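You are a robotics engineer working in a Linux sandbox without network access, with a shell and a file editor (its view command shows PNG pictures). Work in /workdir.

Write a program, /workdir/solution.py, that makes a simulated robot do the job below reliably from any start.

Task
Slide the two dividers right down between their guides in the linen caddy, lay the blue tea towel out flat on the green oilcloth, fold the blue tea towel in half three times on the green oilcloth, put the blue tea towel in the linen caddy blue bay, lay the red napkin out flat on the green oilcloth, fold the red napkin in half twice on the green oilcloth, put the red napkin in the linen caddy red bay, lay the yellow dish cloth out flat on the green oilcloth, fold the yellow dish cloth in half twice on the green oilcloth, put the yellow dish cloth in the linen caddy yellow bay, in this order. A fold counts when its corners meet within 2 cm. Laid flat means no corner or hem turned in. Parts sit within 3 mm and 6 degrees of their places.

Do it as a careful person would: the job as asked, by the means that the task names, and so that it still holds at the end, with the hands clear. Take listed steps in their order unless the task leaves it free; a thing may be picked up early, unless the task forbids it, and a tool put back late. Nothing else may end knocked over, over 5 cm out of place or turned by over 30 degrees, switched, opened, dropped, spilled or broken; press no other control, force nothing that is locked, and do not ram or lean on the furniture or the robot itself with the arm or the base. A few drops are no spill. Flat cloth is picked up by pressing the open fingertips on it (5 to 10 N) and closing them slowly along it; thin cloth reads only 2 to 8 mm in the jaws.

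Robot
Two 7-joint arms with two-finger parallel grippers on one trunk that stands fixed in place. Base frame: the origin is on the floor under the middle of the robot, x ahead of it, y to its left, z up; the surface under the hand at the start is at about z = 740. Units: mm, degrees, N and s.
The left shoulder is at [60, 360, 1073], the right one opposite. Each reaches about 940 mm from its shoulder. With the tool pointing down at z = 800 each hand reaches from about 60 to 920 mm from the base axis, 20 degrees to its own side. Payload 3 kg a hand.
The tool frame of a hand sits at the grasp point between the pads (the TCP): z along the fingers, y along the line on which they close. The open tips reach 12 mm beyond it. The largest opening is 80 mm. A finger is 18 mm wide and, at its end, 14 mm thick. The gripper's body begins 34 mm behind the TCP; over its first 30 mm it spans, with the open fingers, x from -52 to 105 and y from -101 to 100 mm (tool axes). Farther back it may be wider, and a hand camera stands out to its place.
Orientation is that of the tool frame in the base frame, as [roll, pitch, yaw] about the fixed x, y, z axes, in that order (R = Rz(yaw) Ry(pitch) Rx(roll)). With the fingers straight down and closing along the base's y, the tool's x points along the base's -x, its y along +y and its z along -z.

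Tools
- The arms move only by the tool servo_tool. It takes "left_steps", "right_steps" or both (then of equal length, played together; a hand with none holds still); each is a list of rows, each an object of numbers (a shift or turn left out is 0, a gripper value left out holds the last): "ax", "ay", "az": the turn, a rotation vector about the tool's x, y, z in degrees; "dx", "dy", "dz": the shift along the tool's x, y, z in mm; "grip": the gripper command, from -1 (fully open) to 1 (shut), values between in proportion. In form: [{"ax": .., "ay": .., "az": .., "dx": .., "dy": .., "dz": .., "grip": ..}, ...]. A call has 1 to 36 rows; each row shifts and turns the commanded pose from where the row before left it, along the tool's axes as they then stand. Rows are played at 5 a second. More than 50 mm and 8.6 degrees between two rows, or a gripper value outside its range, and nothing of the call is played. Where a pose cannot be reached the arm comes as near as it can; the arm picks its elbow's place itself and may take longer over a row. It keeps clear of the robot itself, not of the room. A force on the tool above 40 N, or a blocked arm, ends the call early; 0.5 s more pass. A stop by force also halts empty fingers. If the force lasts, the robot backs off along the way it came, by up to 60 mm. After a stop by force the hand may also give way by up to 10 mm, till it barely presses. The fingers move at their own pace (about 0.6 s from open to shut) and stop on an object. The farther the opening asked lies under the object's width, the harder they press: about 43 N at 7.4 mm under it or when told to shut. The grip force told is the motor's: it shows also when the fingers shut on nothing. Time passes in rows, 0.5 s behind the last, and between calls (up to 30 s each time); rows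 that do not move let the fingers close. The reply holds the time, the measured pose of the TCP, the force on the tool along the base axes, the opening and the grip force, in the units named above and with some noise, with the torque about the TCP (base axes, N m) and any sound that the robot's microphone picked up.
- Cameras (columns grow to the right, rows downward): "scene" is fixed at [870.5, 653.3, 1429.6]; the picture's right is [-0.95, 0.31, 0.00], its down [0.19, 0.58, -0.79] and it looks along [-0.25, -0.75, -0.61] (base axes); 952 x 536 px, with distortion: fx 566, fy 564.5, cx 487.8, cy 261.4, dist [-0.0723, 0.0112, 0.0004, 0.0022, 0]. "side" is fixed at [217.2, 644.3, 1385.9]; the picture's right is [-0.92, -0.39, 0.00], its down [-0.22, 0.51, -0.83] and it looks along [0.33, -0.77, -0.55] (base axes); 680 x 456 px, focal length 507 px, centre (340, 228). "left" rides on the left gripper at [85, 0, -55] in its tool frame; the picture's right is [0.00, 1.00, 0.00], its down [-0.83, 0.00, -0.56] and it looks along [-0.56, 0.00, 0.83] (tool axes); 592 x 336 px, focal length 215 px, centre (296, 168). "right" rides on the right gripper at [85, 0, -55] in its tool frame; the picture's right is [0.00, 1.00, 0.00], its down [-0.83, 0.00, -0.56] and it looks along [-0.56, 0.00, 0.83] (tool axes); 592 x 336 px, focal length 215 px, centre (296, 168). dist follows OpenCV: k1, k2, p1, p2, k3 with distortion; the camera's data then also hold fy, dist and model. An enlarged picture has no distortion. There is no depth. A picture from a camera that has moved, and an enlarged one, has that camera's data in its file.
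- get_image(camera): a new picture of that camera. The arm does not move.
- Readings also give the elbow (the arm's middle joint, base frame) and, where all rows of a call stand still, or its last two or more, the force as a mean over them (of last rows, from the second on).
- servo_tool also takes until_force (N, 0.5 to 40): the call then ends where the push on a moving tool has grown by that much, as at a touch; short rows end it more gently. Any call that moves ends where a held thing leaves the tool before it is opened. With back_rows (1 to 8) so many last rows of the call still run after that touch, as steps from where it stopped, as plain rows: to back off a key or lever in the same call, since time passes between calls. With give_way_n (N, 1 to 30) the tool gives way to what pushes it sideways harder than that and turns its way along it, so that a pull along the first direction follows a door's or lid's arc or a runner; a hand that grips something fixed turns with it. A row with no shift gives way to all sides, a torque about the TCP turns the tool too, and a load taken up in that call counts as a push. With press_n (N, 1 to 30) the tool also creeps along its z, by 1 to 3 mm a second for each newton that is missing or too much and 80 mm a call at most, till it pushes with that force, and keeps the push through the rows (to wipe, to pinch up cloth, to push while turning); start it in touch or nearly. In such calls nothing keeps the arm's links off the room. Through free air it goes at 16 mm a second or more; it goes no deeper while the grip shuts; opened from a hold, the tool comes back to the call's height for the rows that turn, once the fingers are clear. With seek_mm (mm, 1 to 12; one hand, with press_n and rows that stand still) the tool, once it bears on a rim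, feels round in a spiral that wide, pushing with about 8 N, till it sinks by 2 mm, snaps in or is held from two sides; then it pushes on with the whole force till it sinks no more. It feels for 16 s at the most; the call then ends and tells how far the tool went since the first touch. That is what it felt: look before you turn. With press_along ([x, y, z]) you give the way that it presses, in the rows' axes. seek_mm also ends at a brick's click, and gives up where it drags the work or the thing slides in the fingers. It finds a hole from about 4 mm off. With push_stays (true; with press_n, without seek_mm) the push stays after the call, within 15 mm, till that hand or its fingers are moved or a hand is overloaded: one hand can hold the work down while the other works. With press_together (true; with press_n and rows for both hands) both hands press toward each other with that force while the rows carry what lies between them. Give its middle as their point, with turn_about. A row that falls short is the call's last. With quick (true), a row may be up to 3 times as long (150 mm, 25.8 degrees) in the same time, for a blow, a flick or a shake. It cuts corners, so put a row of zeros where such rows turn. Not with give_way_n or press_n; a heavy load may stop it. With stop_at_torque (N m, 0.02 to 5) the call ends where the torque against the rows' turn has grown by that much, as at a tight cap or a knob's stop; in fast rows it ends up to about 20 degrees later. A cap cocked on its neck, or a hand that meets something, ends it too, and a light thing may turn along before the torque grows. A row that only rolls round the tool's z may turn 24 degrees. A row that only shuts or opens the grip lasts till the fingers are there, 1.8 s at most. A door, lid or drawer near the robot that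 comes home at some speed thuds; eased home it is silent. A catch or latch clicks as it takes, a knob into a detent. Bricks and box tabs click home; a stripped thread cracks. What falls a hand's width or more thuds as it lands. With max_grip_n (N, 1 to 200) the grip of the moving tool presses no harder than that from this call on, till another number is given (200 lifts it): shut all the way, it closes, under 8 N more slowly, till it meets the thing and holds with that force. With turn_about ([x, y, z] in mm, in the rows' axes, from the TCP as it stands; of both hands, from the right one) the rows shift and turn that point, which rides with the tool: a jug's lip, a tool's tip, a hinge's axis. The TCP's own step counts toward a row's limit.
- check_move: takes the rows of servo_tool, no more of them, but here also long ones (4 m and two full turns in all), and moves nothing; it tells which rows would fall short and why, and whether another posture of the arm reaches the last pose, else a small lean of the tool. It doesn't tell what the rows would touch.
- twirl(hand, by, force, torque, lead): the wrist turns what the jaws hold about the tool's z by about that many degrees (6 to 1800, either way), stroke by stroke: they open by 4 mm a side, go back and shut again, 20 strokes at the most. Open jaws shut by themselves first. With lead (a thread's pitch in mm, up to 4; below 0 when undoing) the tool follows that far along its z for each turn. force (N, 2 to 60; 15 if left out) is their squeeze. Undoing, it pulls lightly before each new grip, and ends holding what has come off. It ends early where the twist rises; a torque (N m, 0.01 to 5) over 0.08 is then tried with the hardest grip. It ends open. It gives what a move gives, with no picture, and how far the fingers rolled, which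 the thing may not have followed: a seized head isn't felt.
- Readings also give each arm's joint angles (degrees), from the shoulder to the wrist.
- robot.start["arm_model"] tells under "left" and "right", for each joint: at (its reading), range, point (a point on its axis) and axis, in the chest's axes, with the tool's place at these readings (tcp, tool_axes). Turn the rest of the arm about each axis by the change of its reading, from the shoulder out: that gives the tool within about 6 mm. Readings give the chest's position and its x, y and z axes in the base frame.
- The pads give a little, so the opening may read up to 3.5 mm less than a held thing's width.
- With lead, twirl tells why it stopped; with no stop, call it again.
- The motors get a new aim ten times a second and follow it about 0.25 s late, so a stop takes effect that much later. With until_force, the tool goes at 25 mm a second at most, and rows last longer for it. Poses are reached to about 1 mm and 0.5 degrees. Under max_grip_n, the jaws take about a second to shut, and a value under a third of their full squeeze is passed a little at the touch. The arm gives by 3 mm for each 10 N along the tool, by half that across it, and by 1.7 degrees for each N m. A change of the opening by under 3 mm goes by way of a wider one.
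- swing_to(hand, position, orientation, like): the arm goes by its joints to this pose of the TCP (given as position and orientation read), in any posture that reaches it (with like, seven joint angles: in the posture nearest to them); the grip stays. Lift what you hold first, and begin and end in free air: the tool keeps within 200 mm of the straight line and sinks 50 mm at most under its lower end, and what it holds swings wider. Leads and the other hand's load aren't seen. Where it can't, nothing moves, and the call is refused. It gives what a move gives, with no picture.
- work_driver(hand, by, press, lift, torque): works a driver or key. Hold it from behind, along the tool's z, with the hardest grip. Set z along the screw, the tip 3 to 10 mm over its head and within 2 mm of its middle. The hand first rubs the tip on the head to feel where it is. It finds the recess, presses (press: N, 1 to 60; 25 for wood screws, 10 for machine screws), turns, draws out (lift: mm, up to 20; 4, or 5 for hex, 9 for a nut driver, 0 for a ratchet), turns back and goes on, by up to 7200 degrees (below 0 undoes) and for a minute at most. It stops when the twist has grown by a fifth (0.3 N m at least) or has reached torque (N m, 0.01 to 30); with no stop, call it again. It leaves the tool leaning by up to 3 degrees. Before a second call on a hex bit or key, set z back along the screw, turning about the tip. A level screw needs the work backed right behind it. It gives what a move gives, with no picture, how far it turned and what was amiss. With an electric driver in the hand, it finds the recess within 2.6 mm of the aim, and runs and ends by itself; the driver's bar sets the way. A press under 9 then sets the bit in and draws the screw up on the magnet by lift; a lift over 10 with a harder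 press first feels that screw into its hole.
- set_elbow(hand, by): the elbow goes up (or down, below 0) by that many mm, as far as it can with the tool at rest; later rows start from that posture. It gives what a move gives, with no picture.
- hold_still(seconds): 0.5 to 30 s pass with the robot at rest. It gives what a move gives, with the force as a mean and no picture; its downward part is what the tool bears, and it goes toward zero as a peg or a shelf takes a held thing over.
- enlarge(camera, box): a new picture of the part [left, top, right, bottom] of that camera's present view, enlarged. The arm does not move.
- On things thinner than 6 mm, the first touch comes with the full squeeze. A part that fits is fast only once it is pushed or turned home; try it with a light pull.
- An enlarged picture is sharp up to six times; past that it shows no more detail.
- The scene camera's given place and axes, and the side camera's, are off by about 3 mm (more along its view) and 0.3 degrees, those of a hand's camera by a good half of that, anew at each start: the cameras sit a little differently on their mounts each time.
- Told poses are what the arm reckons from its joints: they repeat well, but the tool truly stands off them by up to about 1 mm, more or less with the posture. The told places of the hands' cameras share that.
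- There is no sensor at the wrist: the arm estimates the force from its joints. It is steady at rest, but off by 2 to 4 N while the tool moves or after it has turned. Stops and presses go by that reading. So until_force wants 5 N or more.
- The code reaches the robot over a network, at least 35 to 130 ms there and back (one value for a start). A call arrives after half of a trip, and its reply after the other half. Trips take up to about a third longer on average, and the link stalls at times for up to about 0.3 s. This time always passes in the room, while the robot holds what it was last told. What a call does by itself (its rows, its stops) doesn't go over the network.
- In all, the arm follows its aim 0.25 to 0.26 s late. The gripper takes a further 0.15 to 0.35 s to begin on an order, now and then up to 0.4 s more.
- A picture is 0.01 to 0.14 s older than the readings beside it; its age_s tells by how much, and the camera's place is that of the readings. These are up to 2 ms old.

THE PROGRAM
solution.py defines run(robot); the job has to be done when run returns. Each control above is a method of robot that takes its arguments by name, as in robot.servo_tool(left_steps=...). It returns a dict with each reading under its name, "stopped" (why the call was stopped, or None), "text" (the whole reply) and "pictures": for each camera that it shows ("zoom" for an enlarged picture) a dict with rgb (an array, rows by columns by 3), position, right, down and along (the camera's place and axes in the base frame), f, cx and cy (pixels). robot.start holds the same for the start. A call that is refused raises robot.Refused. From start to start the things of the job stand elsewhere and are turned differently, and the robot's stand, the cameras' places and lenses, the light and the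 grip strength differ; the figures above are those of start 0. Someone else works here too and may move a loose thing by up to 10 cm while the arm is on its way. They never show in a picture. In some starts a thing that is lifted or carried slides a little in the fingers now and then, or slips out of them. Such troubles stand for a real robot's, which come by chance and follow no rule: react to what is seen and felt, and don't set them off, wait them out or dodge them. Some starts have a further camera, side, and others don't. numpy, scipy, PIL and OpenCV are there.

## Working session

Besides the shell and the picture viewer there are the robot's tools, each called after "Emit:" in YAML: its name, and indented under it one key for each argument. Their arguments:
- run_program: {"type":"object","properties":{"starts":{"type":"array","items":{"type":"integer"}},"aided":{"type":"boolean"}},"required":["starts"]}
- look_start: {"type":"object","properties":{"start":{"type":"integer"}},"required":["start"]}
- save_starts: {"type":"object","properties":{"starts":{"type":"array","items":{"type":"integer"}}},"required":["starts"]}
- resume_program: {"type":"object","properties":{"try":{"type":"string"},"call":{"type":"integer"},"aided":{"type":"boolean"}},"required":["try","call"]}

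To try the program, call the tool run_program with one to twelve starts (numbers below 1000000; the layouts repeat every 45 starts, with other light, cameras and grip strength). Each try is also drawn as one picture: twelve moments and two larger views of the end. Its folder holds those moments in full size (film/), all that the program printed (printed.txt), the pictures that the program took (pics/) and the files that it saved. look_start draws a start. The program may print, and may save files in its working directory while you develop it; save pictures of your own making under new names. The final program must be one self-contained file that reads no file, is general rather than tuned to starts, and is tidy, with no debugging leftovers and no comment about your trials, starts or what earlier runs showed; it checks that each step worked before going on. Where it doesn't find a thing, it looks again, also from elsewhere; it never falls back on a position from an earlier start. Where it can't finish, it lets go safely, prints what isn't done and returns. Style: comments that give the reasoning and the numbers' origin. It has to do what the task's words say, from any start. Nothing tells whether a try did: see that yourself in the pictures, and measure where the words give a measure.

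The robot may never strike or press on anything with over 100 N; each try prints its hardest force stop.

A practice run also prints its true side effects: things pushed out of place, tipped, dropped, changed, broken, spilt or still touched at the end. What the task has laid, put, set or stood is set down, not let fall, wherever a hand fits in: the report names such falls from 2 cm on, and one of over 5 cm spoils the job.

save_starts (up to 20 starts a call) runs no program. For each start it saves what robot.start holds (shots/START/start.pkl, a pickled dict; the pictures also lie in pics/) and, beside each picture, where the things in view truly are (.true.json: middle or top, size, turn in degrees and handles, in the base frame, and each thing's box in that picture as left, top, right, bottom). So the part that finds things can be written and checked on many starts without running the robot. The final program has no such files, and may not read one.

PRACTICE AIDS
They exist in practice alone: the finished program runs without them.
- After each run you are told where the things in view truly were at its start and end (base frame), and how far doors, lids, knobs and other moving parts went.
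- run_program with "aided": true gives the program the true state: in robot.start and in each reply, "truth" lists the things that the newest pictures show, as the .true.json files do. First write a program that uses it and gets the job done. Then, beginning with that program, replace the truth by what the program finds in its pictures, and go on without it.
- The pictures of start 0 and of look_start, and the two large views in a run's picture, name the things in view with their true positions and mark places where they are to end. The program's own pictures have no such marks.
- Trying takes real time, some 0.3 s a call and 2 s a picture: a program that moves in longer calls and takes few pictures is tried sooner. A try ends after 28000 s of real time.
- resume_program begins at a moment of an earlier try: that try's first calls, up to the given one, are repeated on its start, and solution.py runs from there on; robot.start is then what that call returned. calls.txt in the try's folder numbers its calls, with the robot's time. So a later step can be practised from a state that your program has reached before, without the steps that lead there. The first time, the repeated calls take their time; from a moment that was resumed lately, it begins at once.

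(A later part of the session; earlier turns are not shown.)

Emit:
run_program:
  starts: [200,201,202,203,204,205,206,207,208,209,210,211]
  aided: true

```text
start 200: the program ran to its end; ended at 424 s after 245 calls; force stops 0; side effects: yellow cloth is still touched; picture: runs/079_start200/film.png
truly, at the start (base frame, mm): divider middle [810.0, -168.0, 769.0], turned 86.0 degrees; divider middle [860.0, -172.0, 769.0], turned 86.0 degrees; blue tea towel middle [624.0, -93.0, 759.0], its own corners [[606.0, -229.0, 750.0], [576.0, -111.0, 741.0], [646.0, 4.0, 741.0], [749.0, -137.0, 743.0]], 29% lying open; green oilcloth top [571.0, -90.0, 740.0], turned 90.0 degrees; linen caddy blue bay top [476.0, -445.0, 746.0], turned 90.0 degrees; red napkin middle [491.0, 202.0, 756.0], its own corners [[498.0, 127.0, 740.0], [579.0, 212.0, 745.0], [538.0, 331.0, 741.0], [406.0, 175.0, 741.0]], 33% lying open; linen caddy red bay top [814.0, -445.0, 746.0], turned 90.0 degrees; yellow dish cloth middle [773.0, 222.0, 759.0], its own corners [[870.0, 185.0, 758.0], [838.0, 237.0, 741.0], [750.0, 204.0, 781.0], [740.0, 134.0, 741.0]], 26% lying open; linen caddy yellow bay top [636.0, -445.0, 746.0], turned 90.0 degrees; linen caddy middle [654.0, -445.0, 762.0], turned -90.0 degrees; green baguette pizza middle [566.0, 461.0, 761.0], turned 88.0 degrees; serving board middle [566.0, 495.0, 746.0], turned 90.0 degrees; red baguette pizza middle [566.0, 529.0, 761.0], turned 93.0 degrees
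truly, at the end (base frame, mm): divider middle [810.0, -168.0, 769.0], turned 86.0 degrees; divider middle [860.0, -172.0, 769.0], turned 86.0 degrees; blue tea towel middle [626.0, -437.0, 779.0], its own corners [[640.0, -501.0, 747.0], [568.0, -377.0, 747.0], [626.0, -435.0, 747.0], [685.0, -487.0, 748.0]], 15% lying open; green oilcloth top [571.0, -90.0, 740.0], turned 90.0 degrees; linen caddy blue bay top [476.0, -445.0, 746.0], turned 90.0 degrees; red napkin middle [491.0, 202.0, 756.0], its own corners [[498.0, 127.0, 740.0], [579.0, 212.0, 745.0], [538.0, 331.0, 741.0], [406.0, 175.0, 741.0]], 33% lying open; linen caddy red bay top [814.0, -445.0, 746.0], turned 90.0 degrees; yellow dish cloth middle [628.0, -88.0, 746.0], its own corners [[497.0, -95.0, 741.0], [646.0, -250.0, 745.0], [561.0, -83.0, 741.0], [659.0, 55.0, 741.0]], 58% lying open; linen caddy yellow bay top [636.0, -445.0, 746.0], turned 90.0 degrees; divider stand middle [835.0, -170.0, 750.0], turned 86.0 degrees; linen caddy middle [654.0, -445.0, 762.0], turned -90.0 degrees; green baguette pizza middle [566.0, 461.0, 761.0], turned 88.0 degrees
Laying the yellow dish cloth out anew: stopped in row 8 (right hand): the held thing left the tool; the commanded pose is now the measured one.

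start 201: the program ran to its end; ended at 445 s after 255 calls; force stops 0; side effects: blue towel is still touched; picture: runs/079_start201/film.png
truly, at the start (base frame, mm): divider middle [737.0, -182.0, 769.0], turned 115.0 degrees; divider middle [783.0, -161.0, 769.0], turned 115.0 degrees; blue tea towel middle [543.0, -86.0, 759.0], its own corners [[505.0, -220.0, 741.0], [495.0, -92.0, 741.0], [531.0, 3.0, 741.0], [699.0, -84.0, 742.0]], 31% lying open; linen caddy blue bay top [426.0, -445.0, 746.0], turned 90.0 degrees; red napkin middle [449.0, 225.0, 757.0], its own corners [[456.0, 135.0, 741.0], [545.0, 234.0, 767.0], [465.0, 357.0, 762.0], [364.0, 179.0, 741.0]], 33% lying open; linen caddy red bay top [764.0, -445.0, 746.0], turned 90.0 degrees; yellow dish cloth middle [717.0, 256.0, 756.0], its own corners [[811.0, 267.0, 749.0], [755.0, 297.0, 741.0], [645.0, 250.0, 742.0], [735.0, 147.0, 741.0]], 26% lying open; linen caddy yellow bay top [586.0, -445.0, 746.0], turned 90.0 degrees; linen caddy middle [604.0, -445.0, 762.0], turned -90.0 degrees; divider stand middle [760.0, -172.0, 750.0], turned 115.0 degrees
truly, at the end (base frame, mm): divider middle [738.0, -190.0, 769.0], turned 115.0 degrees; divider middle [781.0, -163.0, 769.0], turned 115.0 degrees; blue tea towel middle [564.0, -86.0, 748.0], its own corners [[673.0, 108.0, 742.0], [649.0, -282.0, 741.0], [408.0, -250.0, 741.0], [595.0, 101.0, 764.0]], 56% lying open; green oilcloth top [521.0, -90.0, 740.0], turned 90.0 degrees; linen caddy blue bay top [426.0, -445.0, 746.0], turned 90.0 degrees; red napkin middle [450.0, 251.0, 755.0], its own corners [[459.0, 175.0, 741.0], [550.0, 256.0, 766.0], [456.0, 382.0, 754.0], [367.0, 186.0, 741.0]], 33% lying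 open; linen caddy red bay top [764.0, -445.0, 746.0], turned 90.0 degrees; yellow dish cloth middle [717.0, 256.0, 756.0], its own corners [[811.0, 267.0, 749.0], [755.0, 297.0, 741.0], [645.0, 250.0, 742.0], [735.0, 147.0, 741.0]], 26% lying open; linen caddy yellow bay top [586.0, -445.0, 746.0], turned 90.0 degrees; linen caddy middle [604.0, -445.0, 762.0], turned -90.0 degrees; divider stand middle [760.0, -172.0, 750.0], turned 115.0 degrees; green baguette pizza middle [516.0, 461.0, 761.0], turned 88.0 degrees; serving board middle [516.0, 495.0, 746.0], turned 90.0 degrees
truly, parts that move: pizza box inner wall turns from 90 (shut) to 0 (open) degrees: -0 at the start, -0 to -0 on the way, -0 at the end; pizza box wall top turns from 90 (shut) to 0 (open) degrees: -0 at the start, -0 to -0 on the way, -0 at the end

start 202: the program ran to its end; ended at 364 s after 226 calls; force stops 4, the hardest at 40 N; side effects: yellow cloth is still touched; picture: runs/079_start202/film.png
truly, at the start (base frame, mm): divider middle [809.0, -134.0, 769.0], turned 58.0 degrees; divider middle [851.0, -161.0, 769.0], turned 58.0 degrees; blue tea towel middle [576.0, -64.0, 762.0], its own corners [[574.0, -177.0, 746.0], [530.0, -70.0, 741.0], [585.0, 50.0, 743.0], [723.0, -58.0, 744.0]], 23% lying open; green oilcloth top [571.0, -40.0, 740.0], turned 90.0 degrees; linen caddy blue bay top [476.0, -395.0, 746.0], turned 90.0 degrees; red napkin middle [494.0, 280.0, 756.0], its own corners [[500.0, 211.0, 741.0], [569.0, 328.0, 758.0], [515.0, 414.0, 741.0], [415.0, 235.0, 741.0]], 33% lying open; linen caddy red bay top [814.0, -395.0, 746.0], turned 90.0 degrees; yellow dish cloth middle [753.0, 314.0, 756.0], its own corners [[845.0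, 342.0, 749.0], [796.0, 354.0, 742.0], [758.0, 268.0, 765.0], [755.0, 202.0, 746.0]], 24% lying open; linen caddy yellow bay top [636.0, -395.0, 746.0], turned 90.0 degrees; linen caddy middle [654.0, -395.0, 762.0], turned -90.0 degrees; divider stand middle [830.0, -147.0, 750.0], turned 58.0 degrees; green baguette pizza middle [566.0, 511.0, 761.0], turned 88.0 degrees
truly, at the end (base frame, mm): divider middle [809.0, -134.0, 769.0], turned 58.0 degrees; divider middle [851.0, -161.0, 769.0], turned 58.0 degrees; blue tea towel middle [618.0, -392.0, 779.0], its own corners [[607.0, -470.0, 747.0], [587.0, -358.0, 747.0], [634.0, -375.0, 747.0], [694.0, -438.0, 747.0]], 18% lying open; green oilcloth top [571.0, -40.0, 740.0], turned 90.0 degrees; linen caddy blue bay top [476.0, -395.0, 746.0], turned 90.0 degrees; red napkin middle [494.0, 280.0, 756.0], its own corners [[500.0, 211.0, 741.0], [569.0, 328.0, 758.0], [515.0, 414.0, 741.0], [415.0, 235.0, 741.0]], 33% lying open; linen caddy red bay top [814.0, -395.0, 746.0], turned 90.0 degrees; yellow dish cloth middle [686.0, -202.0, 972.0], its own corners [[609.0, -238.0, 905.0], [667.0, -195.0, 992.0], [700.0, -173.0, 847.0], [672.0, -203.0, 1021.0]], 11% lying open; linen caddy yellow bay top [636.0, -395.0, 746.0], turned 90.0 degrees; linen caddy middle [654.0, -395.0, 762.0], turned -90.0 degrees; divider stand middle [830.0, -147.0, 750.0], turned 58.0 degrees; green baguette pizza middle [566.0, 511.0, 761.0], turned 88.0 degrees; serving board middle [566.0, 545.0, 746.0], turned 90.0 degrees; red baguette pizza middle [566.0, 579.0, 761.0], turned 93.0 degrees
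truly, parts that move: pizza box inner wall turns from 90 (shut) to 0 (open) degrees: -0 at the start, -0 to -0 on the way, -0 at the end; pizza box right front ear turns from 90 (shut) to 0 (open) degrees: -0 at the start, -0 to -0 on the way, -0 at the end; pizza box wall top turns from 90 (shut) to 0 (open) degrees: -0 at the start, -0 to -0 on the way, -0 at the end
Laying the yellow dish cloth out anew: stopped in row 3 (left hand): the held thing left the tool; the commanded pose is now the measured one.

start 203: the program ran to its end; ended at 446 s after 262 calls; force stops 1, the hardest at 40 N; side effects: yellow cloth is still touched; picture: runs/079_start203/film.png
truly, at the start (base frame, mm): divider middle [789.0, -250.0, 769.0], turned 97.0 degrees; divider middle [839.0, -244.0, 769.0], turned 97.0 degrees; blue tea towel middle [580.0, -132.0, 760.0], its own corners [[587.0, -253.0, 750.0], [531.0, -157.0, 741.0], [535.0, -32.0, 750.0], [718.0, -145.0, 744.0]], 26% lying open; green oilcloth top [521.0, -140.0, 740.0], turned 90.0 degrees; linen caddy blue bay top [426.0, -495.0, 746.0], turned 90.0 degrees; red napkin middle [435.0, 163.0, 759.0], its own corners [[454.0, 109.0, 741.0], [503.0, 212.0, 761.0], [437.0, 303.0, 741.0], [349.0, 146.0, 748.0]], 37% lying open; linen caddy red bay top [764.0, -495.0, 746.0], turned 90.0 degrees; yellow dish cloth middle [672.0, 233.0, 755.0], its own corners [[773.0, 238.0, 749.0], [704.0, 286.0, 742.0], [600.0, 168.0, 741.0], [700.0, 118.0, 759.0]], 38% lying open; linen caddy yellow bay top [586.0, -495.0, 746.0], turned 90.0 degrees; green baguette pizza middle [516.0, 411.0, 761.0], turned 88.0 degrees; linen caddy middle [604.0, -495.0, 762.0], turned -90.0 degrees; serving board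 middle [516.0, 445.0, 746.0], turned 90.0 degrees; red baguette pizza middle [516.0, 479.0, 761.0], turned 93.0 degrees; divider stand middle [814.0, -247.0, 750.0], turned 97.0 degrees
truly, at the end (base frame, mm): divider middle [789.0, -250.0, 769.0], turned 97.0 degrees; divider middle [839.0, -244.0, 769.0], turned 97.0 degrees; blue tea towel middle [579.0, -491.0, 770.0], its own corners [[557.0, -550.0, 747.0], [514.0, -494.0, 747.0], [556.0, -428.0, 753.0], [625.0, -491.0, 748.0]], 19% lying open; green oilcloth top [521.0, -140.0, 740.0], turned 90.0 degrees; linen caddy blue bay top [426.0, -495.0, 746.0], turned 90.0 degrees; red napkin middle [435.0, 163.0, 759.0], its own corners [[454.0, 109.0, 741.0], [503.0, 212.0, 761.0], [437.0, 303.0, 741.0], [349.0, 146.0, 748.0]], 37% lying open; linen caddy red bay top [764.0, -495.0, 746.0], turned 90.0 degrees; yellow dish cloth middle [268.0, -154.0, 941.0], its own corners [[275.0, -243.0, 870.0], [259.0, -49.0, 965.0], [239.0, -83.0, 836.0], [273.0, -235.0, 902.0]], 18% lying open; linen caddy yellow bay top [586.0, -495.0, 746.0], turned 90.0 degrees
truly, parts that move: pizza box inner wall turns from 90 (shut) to 0 (open) degrees: -0 at the start, -0 to -0 on the way, -0 at the end
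Laying the yellow dish cloth out anew: the pinch missed.

start 204: the program ran to its end; ended at 469 s after 279 calls; force stops 1, the hardest at 40 N; side effects: yellow cloth is still touched; picture: runs/079_start204/film.png
truly, at the start (base frame, mm): divider middle [822.0, -61.0, 769.0], turned 71.0 degrees; divider middle [870.0, -78.0, 769.0], turned 71.0 degrees; blue tea towel middle [574.0, -101.0, 756.0], its own corners [[535.0, -224.0, 744.0], [519.0, -111.0, 741.0], [612.0, -17.0, 741.0], [693.0, -159.0, 743.0]], 30% lying open; green oilcloth top [571.0, -90.0, 740.0], turned 90.0 degrees; linen caddy blue bay top [476.0, -445.0, 746.0], turned 90.0 degrees; red napkin middle [509.0, 222.0, 756.0], its own corners [[539.0, 142.0, 741.0], [581.0, 248.0, 763.0], [507.0, 366.0, 741.0], [391.0, 170.0, 741.0]], 34% lying open; linen caddy red bay top [814.0, -445.0, 746.0], turned 90.0 degrees; yellow dish cloth middle [727.0, 198.0, 759.0], its own corners [[829.0, 225.0, 744.0], [768.0, 240.0, 741.0], [723.0, 181.0, 802.0], [755.0, 91.0, 749.0]], 27% lying open; linen caddy yellow bay top [636.0, -445.0, 746.0], turned 90.0 degrees; linen caddy middle [654.0, -445.0, 762.0], turned -90.0 degrees; green baguette pizza middle [566.0, 461.0, 761.0], turned 88.0 degrees; serving board middle [566.0, 495.0, 746.0], turned 90.0 degrees; divider stand middle [846.0, -70.0, 750.0], turned 71.0 degrees; red baguette pizza middle [566.0, 529.0, 761.0], turned 93.0 degrees
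truly, at the end (base frame, mm): divider middle [822.0, -61.0, 769.0], turned 71.0 degrees; divider middle [870.0, -78.0, 769.0], turned 71.0 degrees; blue tea towel middle [646.0, -431.0, 774.0], its own corners [[600.0, -466.0, 751.0], [589.0, -359.0, 747.0], [639.0, -441.0, 751.0], [650.0, -505.0, 763.0]], 16% lying open; green oilcloth top [571.0, -90.0, 740.0], turned 90.0 degrees; linen caddy blue bay top [476.0, -445.0, 746.0], turned 90.0 degrees; red napkin middle [509.0, 222.0, 756.0], its own corners [[539.0, 142.0, 741.0], [581.0, 248.0, 763.0], [507.0, 366.0, 741.0], [391.0, 170.0, 741.0]], 34% lying open; linen caddy red bay top [814.0, -445.0, 746.0], turned 90.0 degrees; yellow dish cloth middle [609.0, -115.0, 746.0], its own corners [[577.0, -250.0, 741.0], [502.0, -9.0, 741.0], [637.0, 19.0, 741.0], [655.0, -227.0, 750.0]], 58% lying open; linen caddy yellow bay top [636.0, -445.0, 746.0], turned 90.0 degrees; linen caddy middle [654.0, -445.0, 762.0], turned -90.0 degrees; divider stand middle [846.0, -70.0, 750.0], turned 71.0 degrees

start 205: the program ran to its end; ended at 439 s after 248 calls; force stops 1, the hardest at 40 N; side effects: yellow cloth is still touched; picture: runs/079_start205/film.png
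truly, at the start (base frame, mm): divider middle [811.0, -196.0, 769.0], turned 65.0 degrees; divider middle [856.0, -217.0, 769.0], turned 65.0 degrees; blue tea towel middle [578.0, -101.0, 760.0], its own corners [[538.0, -215.0, 741.0], [509.0, -92.0, 741.0], [642.0, -18.0, 741.0], [703.0, -141.0, 741.0]], 25% lying open; green oilcloth top [571.0, -90.0, 740.0], turned 90.0 degrees; linen caddy blue bay top [476.0, -445.0, 746.0], turned 90.0 degrees; red napkin middle [494.0, 221.0, 758.0], its own corners [[509.0, 120.0, 741.0], [576.0, 211.0, 767.0], [524.0, 349.0, 741.0], [407.0, 183.0, 741.0]], 31% lying open; linen caddy red bay top [814.0, -445.0, 746.0], turned 90.0 degrees; yellow dish cloth middle [733.0, 219.0, 753.0], its own corners [[851.0, 206.0, 746.0], [799.0, 231.0, 741.0], [650.0, 177.0, 741.0], [729.0, 105.0, 743.0]], 40% lying open; linen caddy yellow bay top [636.0, -445.0, 746.0], turned 90.0 degrees; linen caddy middle [654.0, -445.0, 762.0], turned -90.0 degrees; divider stand middle [834.0, -207.0, 750.0], turned 65.0 degrees; green baguette pizza middle [566.0, 461.0, 761.0], turned 88.0 degrees; serving board middle [566.0, 495.0, 746.0], turned 90.0 degrees; red baguette pizza middle [566.0, 529.0, 761.0], turned 93.0 degrees
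truly, at the end (base frame, mm): divider middle [811.0, -196.0, 769.0], turned 65.0 degrees; divider middle [856.0, -217.0, 769.0], turned 65.0 degrees; blue tea towel middle [638.0, -451.0, 772.0], its own corners [[622.0, -473.0, 749.0], [581.0, -400.0, 747.0], [680.0, -454.0, 747.0], [705.0, -427.0, 748.0]], 19% lying open; green oilcloth top [571.0, -90.0, 740.0], turned 90.0 degrees; linen caddy blue bay top [476.0, -445.0, 746.0], turned 90.0 degrees; red napkin middle [494.0, 221.0, 758.0], its own corners [[509.0, 120.0, 741.0], [576.0, 211.0, 767.0], [524.0, 349.0, 741.0], [407.0, 183.0, 741.0]], 31% lying open; linen caddy red bay top [814.0, -445.0, 746.0], turned 90.0 degrees; yellow dish cloth middle [536.0, -95.0, 743.0], its own corners [[433.0, -226.0, 742.0], [435.0, 25.0, 750.0], [644.0, 38.0, 741.0], [646.0, -217.0, 741.0]], 87% lying open; linen caddy yellow bay top [636.0, -445.0, 746.0], turned 90.0 degrees; linen caddy middle [654.0, -445.0, 762.0], turned -90.0 degrees; divider stand middle [834.0, -207.0, 750.0], turned 65.0 degrees; green baguette pizza middle [566.0, 461.0, 761.0], turned 88.0 degrees
Laying the yellow dish cloth out anew: stopped in row 4 (right hand): the held thing left the tool; the commanded pose is now the measured one.
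Laying the yellow dish cloth out anew: the pinch missed.

start 206: the program ran to its end; ended at 478 s after 270 calls; force stops 7, the hardest at 40 N; side effects: yellow cloth is still touched; picture: runs/079_start206/film.png
truly, at the start (base frame, mm): divider middle [734.0, -206.0, 769.0], turned 121.0 degrees; divider middle [777.0, -180.0, 769.0], turned 121.0 degrees; blue tea towel middle [475.0, -94.0, 762.0], its own corners [[438.0, -218.0, 746.0], [416.0, -102.0, 741.0], [489.0, 8.0, 742.0], [580.0, -158.0, 744.0]], 25% lying open; green oilcloth top [471.0, -90.0, 740.0], turned 90.0 degrees; linen caddy blue bay top [376.0, -445.0, 746.0], turned 90.0 degrees; red napkin middle [398.0, 230.0, 758.0], its own corners [[412.0, 150.0, 741.0], [494.0, 227.0, 769.0], [402.0, 374.0, 759.0], [333.0, 200.0, 741.0]], 33% lying open; linen caddy red bay top [714.0, -445.0, 746.0], turned 90.0 degrees; yellow dish cloth middle [639.0, 308.0, 755.0], its own corners [[760.0, 300.0, 744.0], [706.0, 317.0, 741.0], [575.0, 269.0, 741.0], [634.0, 197.0, 742.0]], 40% lying open; linen caddy yellow bay top [536.0, -445.0, 746.0], turned 90.0 degrees; linen caddy middle [554.0, -445.0, 762.0], turned -90.0 degrees; divider stand middle [755.0, -193.0, 750.0], turned 121.0 degrees; green baguette pizza middle [466.0, 461.0, 761.0], turned 88.0 degrees
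truly, at the end (base frame, mm): divider middle [734.0, -206.0, 769.0], turned 121.0 degrees; divider middle [777.0, -180.0, 769.0], turned 121.0 degrees; blue tea towel middle [531.0, -458.0, 771.0], its own corners [[497.0, -532.0, 747.0], [504.0, -522.0, 758.0], [577.0, -404.0, 747.0], [579.0, -482.0, 747.0]], 21% lying open; green oilcloth top [471.0, -90.0, 740.0], turned 90.0 degrees; linen caddy blue bay top [376.0, -445.0, 746.0], turned 90.0 degrees; red napkin middle [398.0, 230.0, 758.0], its own corners [[412.0, 150.0, 741.0], [494.0, 227.0, 769.0], [402.0, 374.0, 759.0], [333.0, 200.0, 741.0]], 33% lying open; linen caddy red bay top [714.0, -445.0, 746.0], turned 90.0 degrees; yellow dish cloth middle [430.0, -91.0, 742.0], its own corners [[313.0, -223.0, 740.0], [298.0, 17.0, 748.0], [547.0, 45.0, 741.0], [561.0, -208.0, 747.0]], 98% lying open; linen caddy yellow bay top [536.0, -445.0, 746.0], turned 90.0 degrees; linen caddy middle [554.0, -445.0, 762.0], turned -90.0 degrees; green baguette pizza middle [466.0, 461.0, 761.0], turned 88.0 degrees; divider stand middle [755.0, -193.0, 750.0], turned 121.0 degrees; serving board middle [466.0, 495.0, 746.0], turned 90.0 degrees; red baguette pizza middle [466.0, 529.0, 761.0], turned 93.0 degrees
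truly, parts that move: pizza box right front ear turns from 90 (shut) to 0 (open) degrees: -0 at the start, -0 to -0 on the way, -0 at the end; pizza box inner wall turns from 90 (shut) to 0 (open) degrees: -0 at the start, -0 to -0 on the way, -0 at the end; pizza box wall top turns from 90 (shut) to 0 (open) degrees: -0 at the start, -0 to -0 on the way, -0 at the end

start 207: the program ran to its end; ended at 410 s after 240 calls; force stops 5, the hardest at 40 N; side effects: yellow cloth is still touched; picture: runs/079_start207/film.png
truly, at the start (base frame, mm): divider middle [797.0, -247.0, 769.0], turned 68.0 degrees; divider middle [843.0, -266.0, 769.0], turned 68.0 degrees; blue tea towel middle [515.0, -112.0, 761.0], its own corners [[476.0, -211.0, 747.0], [477.0, -111.0, 741.0], [505.0, -13.0, 741.0], [603.0, -208.0, 743.0]], 22% lying open; green oilcloth top [521.0, -140.0, 740.0], turned 90.0 degrees; linen caddy blue bay top [426.0, -495.0, 746.0], turned 90.0 degrees; red napkin middle [451.0, 225.0, 757.0], its own corners [[459.0, 177.0, 741.0], [540.0, 240.0, 756.0], [474.0, 364.0, 741.0], [346.0, 191.0, 741.0]], 34% lying open; linen caddy red bay top [764.0, -495.0, 746.0], turned 90.0 degrees; yellow dish cloth middle [719.0, 204.0, 755.0], its own corners [[819.0, 237.0, 752.0], [763.0, 243.0, 741.0], [719.0, 162.0, 767.0], [717.0, 86.0, 747.0]], 28% lying open; linen caddy yellow bay top [586.0, -495.0, 746.0], turned 90.0 degrees; linen caddy middle [604.0, -495.0, 762.0], turned -90.0 degrees; green baguette pizza middle [516.0, 411.0, 761.0], turned 88.0 degrees; divider stand middle [820.0, -256.0, 750.0], turned 68.0 degrees
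truly, at the end (base frame, mm): divider middle [797.0, -247.0, 769.0], turned 68.0 degrees; divider middle [843.0, -266.0, 769.0], turned 68.0 degrees; blue tea towel middle [574.0, -484.0, 776.0], its own corners [[535.0, -508.0, 748.0], [545.0, -497.0, 753.0], [588.0, -481.0, 753.0], [630.0, -476.0, 749.0]], 17% lying open; green oilcloth top [521.0, -140.0, 740.0], turned 90.0 degrees; linen caddy blue bay top [426.0, -495.0, 746.0], turned 90.0 degrees; red napkin middle [451.0, 225.0, 757.0], its own corners [[459.0, 177.0, 741.0], [540.0, 240.0, 756.0], [474.0, 364.0, 741.0], [346.0, 191.0, 741.0]], 34% lying open; linen caddy red bay top [764.0, -495.0, 746.0], turned 90.0 degrees; yellow dish cloth middle [468.0, -153.0, 742.0], its own corners [[600.0, -276.0, 741.0], [368.0, -261.0, 741.0], [340.0, -28.0, 741.0], [594.0, -26.0, 741.0]], 99% lying open; linen caddy yellow bay top [586.0, -495.0, 746.0], turned 90.0 degrees; linen caddy middle [604.0, -495.0, 762.0], turned -90.0 degrees; green baguette pizza middle [516.0, 411.0, 761.0], turned 88.0 degrees; serving board middle [516.0, 445.0, 746.0], turned 90.0 degrees; red baguette pizza middle [516.0, 479.0, 761.0], turned 93.0 degrees

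start 208: the program ran to its end; ended at 393 s after 227 calls; force stops 4, the hardest at 40 N; side effects: blue towel is still touched; picture: runs/079_start208/film.png
truly, at the start (base frame, mm): divider middle [782.0, -223.0, 769.0], turned 57.0 degrees; divider middle [823.0, -250.0, 769.0], turned 57.0 degrees; blue tea towel middle [504.0, -95.0, 759.0], its own corners [[516.0, -228.0, 751.0], [485.0, -133.0, 741.0], [504.0, 21.0, 741.0], [632.0, -118.0, 744.0]], 27% lying open; green oilcloth top [521.0, -140.0, 740.0], turned 90.0 degrees; linen caddy blue bay top [426.0, -495.0, 746.0], turned 90.0 degrees; red napkin middle [450.0, 211.0, 760.0], its own corners [[454.0, 161.0, 741.0], [532.0, 240.0, 751.0], [450.0, 330.0, 741.0], [344.0, 181.0, 741.0]], 26% lying open; linen caddy red bay top [764.0, -495.0, 746.0], turned 90.0 degrees; yellow dish cloth middle [729.0, 234.0, 751.0], its own corners [[842.0, 231.0, 751.0], [795.0, 253.0, 741.0], [634.0, 198.0, 741.0], [727.0, 112.0, 742.0]], 42% lying open; linen caddy yellow bay top [586.0, -495.0, 746.0], turned 90.0 degrees; linen caddy middle [604.0, -495.0, 762.0], turned -90.0 degrees; divider stand middle [802.0, -237.0, 750.0], turned 57.0 degrees; green baguette pizza middle [516.0, 411.0, 761.0], turned 88.0 degrees
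truly, at the end (base frame, mm): divider middle [786.0, -225.0, 769.0], turned 60.0 degrees; divider middle [827.0, -249.0, 769.0], turned 60.0 degrees; blue tea towel middle [454.0, -151.0, 739.0], its own corners [[621.0, -300.0, 752.0], [309.0, -296.0, 683.0], [299.0, -4.0, 683.0], [624.0, -2.0, 751.0]], 81% lying open; green oilcloth top [521.0, -140.0, 740.0], turned 90.0 degrees; linen caddy blue bay top [426.0, -495.0, 746.0], turned 90.0 degrees; red napkin middle [450.0, 211.0, 760.0], its own corners [[454.0, 161.0, 741.0], [532.0, 240.0, 751.0], [450.0, 330.0, 741.0], [344.0, 181.0, 741.0]], 26% lying open; linen caddy red bay top [764.0, -495.0, 746.0], turned 90.0 degrees; yellow dish cloth middle [729.0, 234.0, 751.0], its own corners [[842.0, 231.0, 751.0], [795.0, 253.0, 741.0], [634.0, 198.0, 741.0], [727.0, 112.0, 742.0]], 42% lying open; linen caddy yellow bay top [586.0, -495.0, 746.0], turned 90.0 degrees; divider stand middle [806.0, -237.0, 750.0], turned 60.0 degrees; linen caddy middle [604.0, -495.0, 762.0], turned -90.0 degrees; green baguette pizza middle [516.0, 411.0, 761.0], turned 88.0 degrees
Laying the blue tea towel out anew: stopped in row 21 (right hand): the force on the tool passed its limit at 40 N (the readings are from after the stop); the commanded pose is now the measured one.

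start 209: the program ran to its end; ended at 440 s after 248 calls; force stops 0; side effects: yellow cloth is still touched; picture: runs/079_start209/film.png
truly, at the start (base frame, mm): divider middle [785.0, -145.0, 769.0], turned 73.0 degrees; divider middle [833.0, -160.0, 769.0], turned 73.0 degrees; blue tea towel middle [555.0, -49.0, 762.0], its own corners [[526.0, -179.0, 745.0], [508.0, -65.0, 741.0], [589.0, 26.0, 741.0], [626.0, -114.0, 752.0]], 26% lying open; green oilcloth top [521.0, -40.0, 740.0], turned 90.0 degrees; linen caddy blue bay top [426.0, -395.0, 746.0], turned 90.0 degrees; red napkin middle [455.0, 229.0, 756.0], its own corners [[463.0, 180.0, 741.0], [545.0, 257.0, 764.0], [454.0, 359.0, 741.0], [348.0, 197.0, 741.0]], 32% lying open; linen caddy red bay top [764.0, -395.0, 746.0], turned 90.0 degrees; yellow dish cloth middle [705.0, 264.0, 754.0], its own corners [[817.0, 304.0, 746.0], [759.0, 303.0, 741.0], [567.0, 241.0, 741.0], [720.0, 151.0, 742.0]], 41% lying open; linen caddy yellow bay top [586.0, -395.0, 746.0], turned 90.0 degrees; linen caddy middle [604.0, -395.0, 762.0], turned -90.0 degrees; green baguette pizza middle [516.0, 511.0, 761.0], turned 88.0 degrees; serving board middle [516.0, 545.0, 746.0], turned 90.0 degrees; red baguette pizza middle [516.0, 579.0, 761.0], turned 93.0 degrees; divider stand middle [809.0, -152.0, 750.0], turned 73.0 degrees
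truly, at the end (base frame, mm): divider middle [785.0, -145.0, 769.0], turned 73.0 degrees; divider middle [833.0, -160.0, 769.0], turned 73.0 degrees; blue tea towel middle [574.0, -380.0, 770.0], its own corners [[537.0, -414.0, 749.0], [566.0, -385.0, 747.0], [625.0, -373.0, 747.0], [642.0, -445.0, 770.0]], 18% lying open; green oilcloth top [521.0, -40.0, 740.0], turned 90.0 degrees; linen caddy blue bay top [426.0, -395.0, 746.0], turned 90.0 degrees; red napkin middle [455.0, 229.0, 756.0], its own corners [[463.0, 180.0, 741.0], [545.0, 257.0, 764.0], [454.0, 359.0, 741.0], [348.0, 197.0, 741.0]], 32% lying open; linen caddy red bay top [764.0, -395.0, 746.0], turned 90.0 degrees; yellow dish cloth middle [570.0, -43.0, 744.0], its own corners [[539.0, 103.0, 741.0], [529.0, 75.0, 749.0], [528.0, -178.0, 741.0], [470.0, -142.0, 741.0]], 54% lying open; linen caddy yellow bay top [586.0, -395.0, 746.0], turned 90.0 degrees; divider stand middle [809.0, -152.0, 750.0], turned 73.0 degrees; linen caddy middle [604.0, -395.0, 762.0], turned -90.0 degrees

start 210: the program ran to its end; ended at 407 s after 248 calls; force stops 0; side effects: none; picture: runs/079_start210/film.png
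truly, at the start (base frame, mm): divider middle [839.0, -219.0, 769.0], turned 104.0 degrees; divider middle [887.0, -207.0, 769.0], turned 104.0 degrees; blue tea towel middle [550.0, -68.0, 759.0], its own corners [[501.0, -170.0, 747.0], [479.0, -66.0, 741.0], [539.0, 29.0, 741.0], [664.0, -146.0, 773.0]], 28% lying open; green oilcloth top [571.0, -90.0, 740.0], turned 90.0 degrees; linen caddy blue bay top [476.0, -445.0, 746.0], turned 90.0 degrees; red napkin middle [501.0, 231.0, 758.0], its own corners [[513.0, 190.0, 741.0], [564.0, 281.0, 757.0], [508.0, 374.0, 741.0], [432.0, 215.0, 741.0]], 39% lying open; linen caddy red bay top [814.0, -445.0, 746.0], turned 90.0 degrees; yellow dish cloth middle [753.0, 254.0, 759.0], its own corners [[856.0, 293.0, 745.0], [779.0, 308.0, 741.0], [713.0, 201.0, 752.0], [775.0, 163.0, 741.0]], 26% lying open; linen caddy yellow bay top [636.0, -445.0, 746.0], turned 90.0 degrees; linen caddy middle [654.0, -445.0, 762.0], turned -90.0 degrees; green baguette pizza middle [566.0, 461.0, 761.0], turned 88.0 degrees; divider stand middle [863.0, -213.0, 750.0], turned 104.0 degrees; serving board middle [566.0, 495.0, 746.0], turned 90.0 degrees; red baguette pizza middle [566.0, 529.0, 761.0], turned 93.0 degrees
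truly, at the end (base frame, mm): divider middle [839.0, -219.0, 769.0], turned 104.0 degrees; divider middle [887.0, -207.0, 769.0], turned 104.0 degrees; blue tea towel middle [614.0, -437.0, 773.0], its own corners [[620.0, -515.0, 747.0], [551.0, -469.0, 747.0], [614.0, -447.0, 747.0], [642.0, -479.0, 748.0]], 20% lying open; green oilcloth top [571.0, -90.0, 740.0], turned 90.0 degrees; linen caddy blue bay top [476.0, -445.0, 746.0], turned 90.0 degrees; red napkin middle [501.0, 231.0, 758.0], its own corners [[513.0, 190.0, 741.0], [564.0, 281.0, 757.0], [508.0, 374.0, 741.0], [432.0, 215.0, 741.0]], 39% lying open; linen caddy red bay top [814.0, -445.0, 746.0], turned 90.0 degrees; yellow dish cloth middle [524.0, -137.0, 756.0], its own corners [[480.0, -244.0, 741.0], [551.0, -156.0, 741.0], [464.0, -206.0, 743.0], [611.0, -89.0, 741.0]], 33% lying open; linen caddy yellow bay top [636.0, -445.0, 746.0], turned 90.0 degrees; linen caddy middle [654.0, -445.0, 762.0], turned -90.0 degrees; divider stand middle [863.0, -213.0, 750.0], turned 104.0 degrees
truly, parts that move: pizza box inner wall turns from 90 (shut) to 0 (open) degrees: -0 at the start, -0 to -0 on the way, -0 at the end; pizza box right front ear turns from 90 (shut) to 0 (open) degrees: -0 at the start, -0 to -0 on the way, -0 at the end

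start 211: the program ran to its end; ended at 340 s after 208 calls; force stops 1, the hardest at 40 N; side effects: blue towel is still touched; picture: runs/079_start211/film.png
truly, at the start (base frame, mm): divider middle [779.0, -234.0, 769.0], turned 116.0 degrees; divider middle [824.0, -212.0, 769.0], turned 116.0 degrees; blue tea towel middle [489.0, -119.0, 761.0], its own corners [[473.0, -244.0, 741.0], [442.0, -129.0, 741.0], [484.0, -18.0, 741.0], [511.0, -158.0, 795.0]], 26% lying open; green oilcloth top [521.0, -140.0, 740.0], turned 90.0 degrees; linen caddy blue bay top [426.0, -495.0, 746.0], turned 90.0 degrees; red napkin middle [451.0, 205.0, 758.0], its own corners [[463.0, 152.0, 742.0], [521.0, 255.0, 750.0], [416.0, 339.0, 741.0], [348.0, 129.0, 741.0]], 34% lying open; linen caddy red bay top [764.0, -495.0, 746.0], turned 90.0 degrees; yellow dish cloth middle [702.0, 213.0, 753.0], its own corners [[801.0, 252.0, 748.0], [750.0, 266.0, 741.0], [645.0, 134.0, 741.0], [710.0, 112.0, 742.0]], 32% lying open; linen caddy yellow bay top [586.0, -495.0, 746.0], turned 90.0 degrees; linen caddy middle [604.0, -495.0, 762.0], turned -90.0 degrees; green baguette pizza middle [516.0, 411.0, 761.0], turned 88.0 degrees
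truly, at the end (base frame, mm): divider middle [779.0, -234.0, 769.0], turned 116.0 degrees; divider middle [824.0, -212.0, 769.0], turned 116.0 degrees; blue tea towel middle [582.0, -211.0, 803.0], its own corners [[619.0, -23.0, 752.0], [599.0, -372.0, 808.0], [598.0, -374.0, 860.0], [472.0, -83.0, 820.0]], 34% lying open; green oilcloth top [521.0, -140.0, 740.0], turned 90.0 degrees; linen caddy blue bay top [426.0, -495.0, 746.0], turned 90.0 degrees; red napkin middle [451.0, 205.0, 758.0], its own corners [[463.0, 152.0, 742.0], [521.0, 255.0, 750.0], [416.0, 339.0, 741.0], [348.0, 129.0, 741.0]], 34% lying open; linen caddy red bay top [764.0, -495.0, 746.0], turned 90.0 degrees; yellow dish cloth middle [702.0, 213.0, 753.0], its own corners [[801.0, 252.0, 748.0], [750.0, 266.0, 741.0], [645.0, 134.0, 741.0], [710.0, 112.0, 742.0]], 32% lying open; linen caddy yellow bay top [586.0, -495.0, 746.0], turned 90.0 degrees; linen caddy middle [604.0, -495.0, 762.0], turned -90.0 degrees; divider stand middle [801.0, -223.0, 750.0], turned 116.0 degrees
Laying the blue tea towel out anew: the cloth slipped out.
Laying the blue tea towel out anew: the cloth slipped out.
```

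```bash
cd /workdir && cp old/final_B.py solution.py && for d in runs/079_start*; do echo "== $d"; grep -E "flat|brush|before|EVEN|half|REDO|CRASH|GIVEUP|Traceback|Error" $d/log.txt | cut -c1-170 | tail -12; done; python3 - <<'E'
import glob, cv2, numpy as np
ims=[cv2.resize(cv2.imread(f),(440,220)) for f in sorted(glob.glob('runs/079_start*/s??.png'))]
while len(ims)%3: ims.append(np.zeros_like(ims[0]))
cv2.imwrite('/tmp/m79.png',np.vstack([np.hstack(ims[i:i+3]) for i in range(0,len(ims),3)]))
E
```

```text
== runs/079_start200
[t=134 r=329] flat
[t=161 r=381] half True err 265 top 14 [[1, 134, 1], [4, 121, 3], [-3, -131, 3], [-2, -123, 1]] [-4. -5.  7.  2.] [2. 2. 3. 4.] [62, 0]
[t=194 r=454] EVEN True err 21 top 24 [[2, -1, 1], [-9, -2, 3], [12, 1, 1], [-5, 2, 6]] [ 0. 10. -7. -0.] [7. 3. 3. 4.] [0, 16]
== runs/079_start201
[t=276 r=600] flat
[t=318 r=690] half True err 294 top 25 [[0, 146, 9], [0, 146, 5], [-1, -148, 1], [2, -144, 11]] [ 7. -1.  6. -0.] [3. 2. 5. 6.] [331, 0]
[t=355 r=768] EVEN True err 16 top 40 [[5, 1, 5], [5, 2, 1], [-9, -5, 40], [-2, 2, 23]] [ 3. 17.  3.  2.] [ 7. 13.  5.  5.] [556, 644]
== runs/079_start202
== runs/079_start203
[t=114 r=259] flat
[t=142 r=313] half True err 257 top 11 [[-3, 128, 1], [0, 126, 3], [-3, -126, 2], [5, -128, 1]] [ 1. -0.  0.  1.] [4. 1. 3. 3.] [0, 0]
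[t=175 r=380] EVEN True err 8 top 20 [[2, 0, 1], [0, -4, 3], [3, 4, 4], [-4, 0, 13]] [ 4.  3. -0.  1.] [2. 2. 2. 4.] [0, 78]
[t=293 r=669] flat
[t=320 r=722] half True err 257 top 11 [[-1, 128, 1], [1, 125, 3], [1, -125, 3], [0, -129, 1]] [3. 0. 1. 1.] [2. 2. 2. 3.] [0, 0]
[t=354 r=789] EVEN True err 9 top 15 [[1, -2, 1], [1, -4, 3], [1, 3, 3], [-3, 4, 13]] [ 8.  5. -1.  4.] [6. 5. 3. 5.] [0, 53]
== runs/079_start204
[t=175 r=382] flat
[t=203 r=446] half True err 259 top 6 [[0, 129, 5], [1, 127, 1], [-1, -130, 1], [0, -127, 3]] [ 1. -0.  3. -1.] [0. 1. 3. 3.] [0, 0]
[t=240 r=530] EVEN True err 15 top 22 [[-3, 2, 3], [-5, 1, 1], [-1, 1, 7], [9, -3, 4]] [2. 9. 1. 2.] [5. 5. 4. 6.] [0, 0]
[t=341 r=730] flat
[t=370 r=784] half True err 256 top 9 [[-1, 127, 7], [0, 128, 1], [1, -128, 1], [1, -127, 3]] [ 1. -0.  3. -1.] [0. 1. 2. 6.] [0, 0]
[t=404 r=867] EVEN True err 18 top 20 [[5, -3, 3], [6, -4, 1], [-9, 6, 10], [-3, 1, 13]] [10.  2. -1. -0.] [ 2. 10.  1.  4.] [0, 195]
== runs/079_start205
[t=161 r=383] flat
[t=190 r=449] half True err 257 top 9 [[0, 128, 1], [2, 127, 3], [-2, -127, 4], [-1, -129, 1]] [ 2.  2.  3. -0.] [1. 2. 7. 2.] [0, 0]
[t=226 r=539] EVEN True err 12 top 20 [[4, -3, 1], [4, -3, 3], [-2, 3, 4], [-7, 2, 6]] [7. 3. 2. 0.] [1. 8. 1. 4.] [0, 90]
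[t=424 r=1000] flat
== runs/079_start206
[t=321 r=690] flat
[t=345 r=736] half True err 257 top 12 [[-1, -130, 6], [2, -122, 12], [-1, 128, 3], [0, 124, 1]] [-2. -2. -1. -1.] [1. 1. 5. 2.] [0, 0]
[t=378 r=803] EVEN True err 14 top 24 [[-7, 4, 10], [5, -3, 2], [2, -1, 2], [-1, -1, 1]] [-3.  8. -3. -2.] [2. 5. 4. 2.] [0, 261]
== runs/079_start207
== runs/079_start208
[t=214 r=554] flat
[t=256 r=657] half True err 296 top 22 [[1, 148, 3], [0, 146, 1], [-1, -148, 5], [0, -146, 9]] [8. 0. 5. 1.] [3. 2. 5. 5.] [1088, 13]
[t=294 r=751] EVEN True err 7 top 34 [[0, -3, 4], [-1, -2, 1], [-3, 3, 30], [4, 1, 25]] [ 3. 21.  2.  2.] [16. 14.  6.  3.] [883, 759]
== runs/079_start209
[t=134 r=308] flat
[t=162 r=368] half True err 259 top 9 [[-1, -129, 2], [-2, -126, 9], [1, 130, 5], [2, 126, 2]] [-1. -1.  2. -0.] [1. 2. 3. 3.] [0, 0]
[t=197 r=440] EVEN False err 26 top 40 [[3, 1, 6], [15, 0, 1], [-8, 0, 3], [-11, -1, 1]] [-1. 16. -1.  2.] [16.  4.  4.  3.] [47, 369]
[t=197 r=440] REDO a fold of the yellow dish cloth came out uneven
[t=285 r=659] flat
[t=314 r=714] half True err 256 top 15 [[2, -126, 15], [0, -128, 3], [-2, 128, 4], [-1, 126, 8]] [-1. -0. -1. -1.] [3. 2. 4. 5.] [0, 0]
[t=347 r=775] EVEN False err 33 top 16 [[19, -4, 1], [8, 0, 13], [-13, 2, 2], [-14, 2, 4]] [-4. 16. -1.  7.] [6. 5. 4. 3.] [0, 44]
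[t=347 r=775] REDO a fold of the yellow dish cloth came out uneven
== runs/079_start210
[t=129 r=314] flat
[t=158 r=379] half True err 260 top 7 [[2, 130, 1], [-1, -125, 1], [-3, -130, 3], [1, 126, 3]] [-2. -0. -2. -0.] [3. 1. 3. 3.] [0, 0]
[t=192 r=458] EVEN True err 22 top 17 [[7, -5, 1], [-13, 3, 13], [1, 6, 3], [4, -5, 3]] [ 6.  5.  0. -0.] [0. 7. 2. 1.] [13, 0]
== runs/079_start211
```

View /tmp/m79.png

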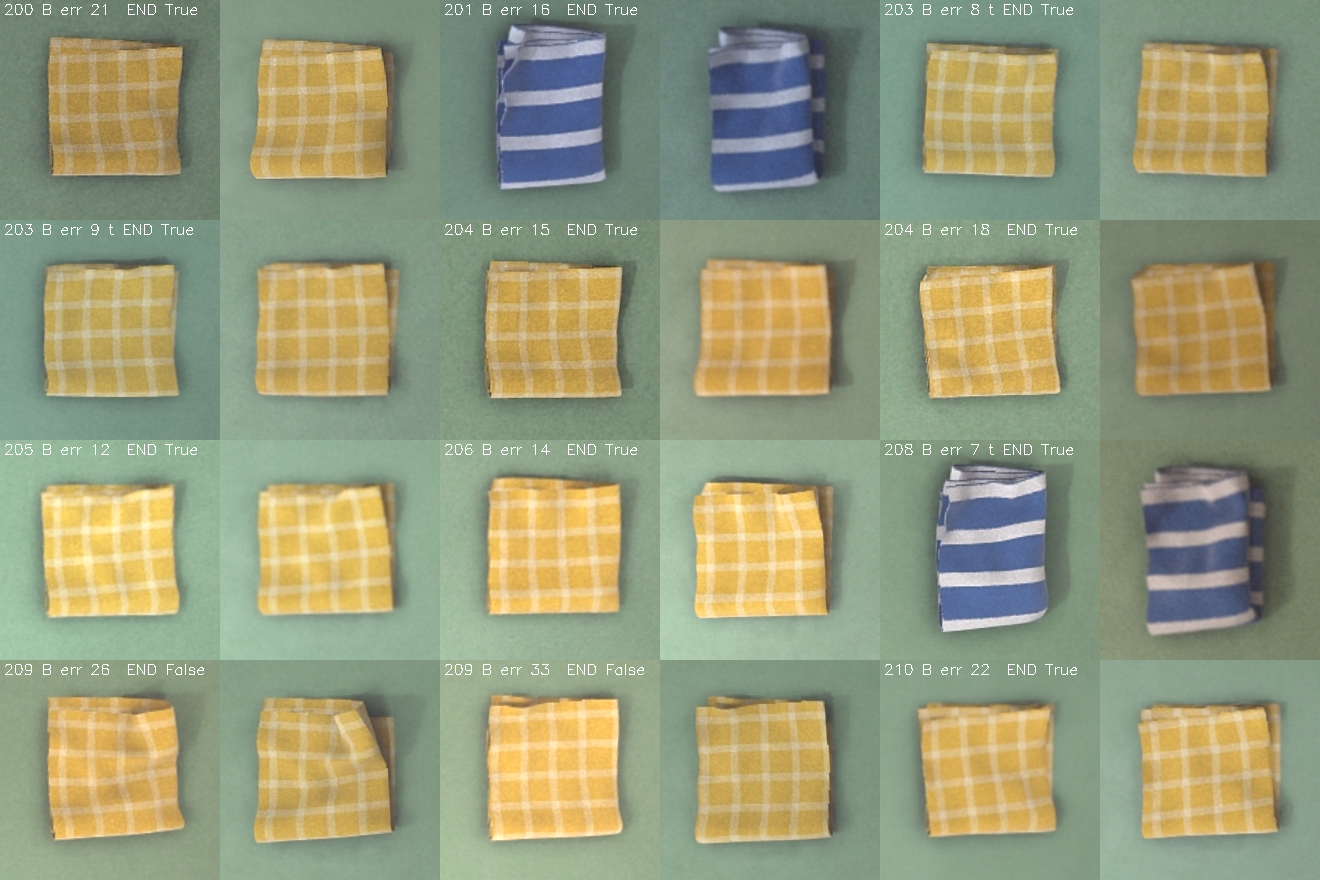

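```bash
cd /workdir && grep -n "SHORT = \|OVERHANG = \|PAGE_INSET\|self.SHORT\|self.OVERHANG" old/final_A.py; echo; grep -n "SHORT = \|OVERHANG = " solution.py; echo; ls runs/077_start200 | head; for d in runs/077_start*; do echo $d; grep -ih "yellow" $d/printed.txt | cut -c1-120 | head -5; done | head -50; ls /tmp/*.py | head -40
```

```text
2080:    OVERHANG = 19.0
2084:    SHORT = {"blue": 37.0, "red": 39.0, "yellow": 38.0}
2258:        self.carry_over(["right"], reach + (self.bench.table_edge - overhang - self.SHORT[cloth.colour], 2), layers)
2280:                done = (self.turn_page(cloth, sight, side, layers, self.OVERHANG + 2 * miss) if last
2339:            overhang = self.OVERHANG + {4: 2, 8: 11}[layers] + 3 * miss

2099:    OVERHANG = 19.0
2101:    PAGE_OVERHANG = {"blue": 19.0, "red": 16.0, "yellow": 18.0}
2107:    SHORT = {"blue": 37.0, "red": 39.0, "yellow": 41.0}

calls.txt
film
film.png
pics
printed.txt
solution.py
runs/077_start200
The yellow dish cloth lies flat.
The yellow dish cloth is folded.
The yellow dish cloth is in its bay.
runs/077_start201
Laying the yellow dish cloth out anew: the pinch missed.
The yellow dish cloth lies flat.
The yellow dish cloth is folded.
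The yellow dish cloth is in its bay.
runs/077_start202
Laying the yellow dish cloth out anew: the yellow dish cloth is out of reach.
The yellow dish cloth lies flat.
The yellow dish cloth is folded.
The yellow dish cloth is in its bay.
runs/077_start203
The yellow dish cloth lies flat.
The yellow dish cloth is folded.
The yellow dish cloth is in its bay.
runs/077_start204
The yellow dish cloth lies flat.
The yellow dish cloth is folded.
The yellow dish cloth is in its bay.
runs/077_start205
The yellow dish cloth lies flat.
The yellow dish cloth is folded.
The yellow dish cloth is in its bay.
runs/077_start206
Giving up: the red napkin could not be laid flat. Not done: folding and stowing the red napkin, folding and stowing the 
runs/077_start207
The yellow dish cloth lies flat.
The yellow dish cloth is folded.
The yellow dish cloth is in its bay.
runs/077_start208
Laying the yellow dish cloth out anew: stopped in row 7 (right hand): the force on the tool passed its limit at 40 N (th
The yellow dish cloth lies flat.
The yellow dish cloth is folded.
The yellow dish cloth is in its bay.
runs/077_start209
The yellow dish cloth lies flat.
The yellow dish cloth is folded.
The yellow dish cloth is in its bay.
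runs/077_start210
The yellow dish cloth lies flat.
The yellow dish cloth is folded.
The yellow dish cloth is in its bay.
runs/077_start211
Laying the yellow dish cloth out anew: stopped in row 1 (right hand): the held thing left the tool; the commanded pose i
The yellow dish cloth lies flat.
The yellow dish cloth is folded.
The yellow dish cloth is in its bay.
/tmp/b.py
/tmp/b_arc.py
/tmp/cfg1.py
/tmp/cfg2.py
/tmp/chk.py
/tmp/cleanB.py
/tmp/cut.py
/tmp/det.py
/tmp/det2.py
/tmp/ed.py
/tmp/ed2.py
/tmp/folds.py
/tmp/m.py
/tmp/m2.py
/tmp/mont.py
/tmp/p.py
/tmp/p1.py
/tmp/r.py
/tmp/st.py
/tmp/t.py
/tmp/t1.py
/tmp/t2.py
/tmp/t3.py
/tmp/t4.py
/tmp/t5.py
/tmp/t6.py
/tmp/t7.py
/tmp/x.py
```

```bash
cd /workdir && grep -l "yellow" runs/07[0-6]_start*/log.txt 2>/dev/null | head -40 | tr '\n' ' '; echo; grep -hE "err [0-9]+" runs/07[3-6]_start*/log.txt 2>/dev/null | grep -iE "yellow" | cut -c1-190 | head -40
```

```text
runs/070_start103/log.txt runs/070_start108/log.txt runs/070_start109/log.txt runs/070_start117/log.txt runs/070_start119/log.txt runs/070_start90/log.txt runs/070_start91/log.txt runs/070_start93/log.txt runs/070_start94/log.txt runs/070_start95/log.txt runs/070_start97/log.txt runs/070_start99/log.txt runs/074_start103/log.txt runs/074_start108/log.txt runs/074_start109/log.txt runs/074_start117/log.txt runs/074_start119/log.txt runs/074_start90/log.txt runs/074_start91/log.txt runs/074_start93/log.txt runs/074_start94/log.txt runs/074_start95/log.txt runs/074_start97/log.txt runs/074_start99/log.txt runs/075_start119/log.txt runs/075_start99/log.txt runs/076_start103/log.txt runs/076_start108/log.txt runs/076_start109/log.txt runs/076_start117/log.txt runs/076_start119/log.txt runs/076_start90/log.txt runs/076_start91/log.txt runs/076_start93/log.txt runs/076_start94/log.txt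 runs/076_start95/log.txt runs/076_start97/log.txt runs/076_start99/log.txt 
```

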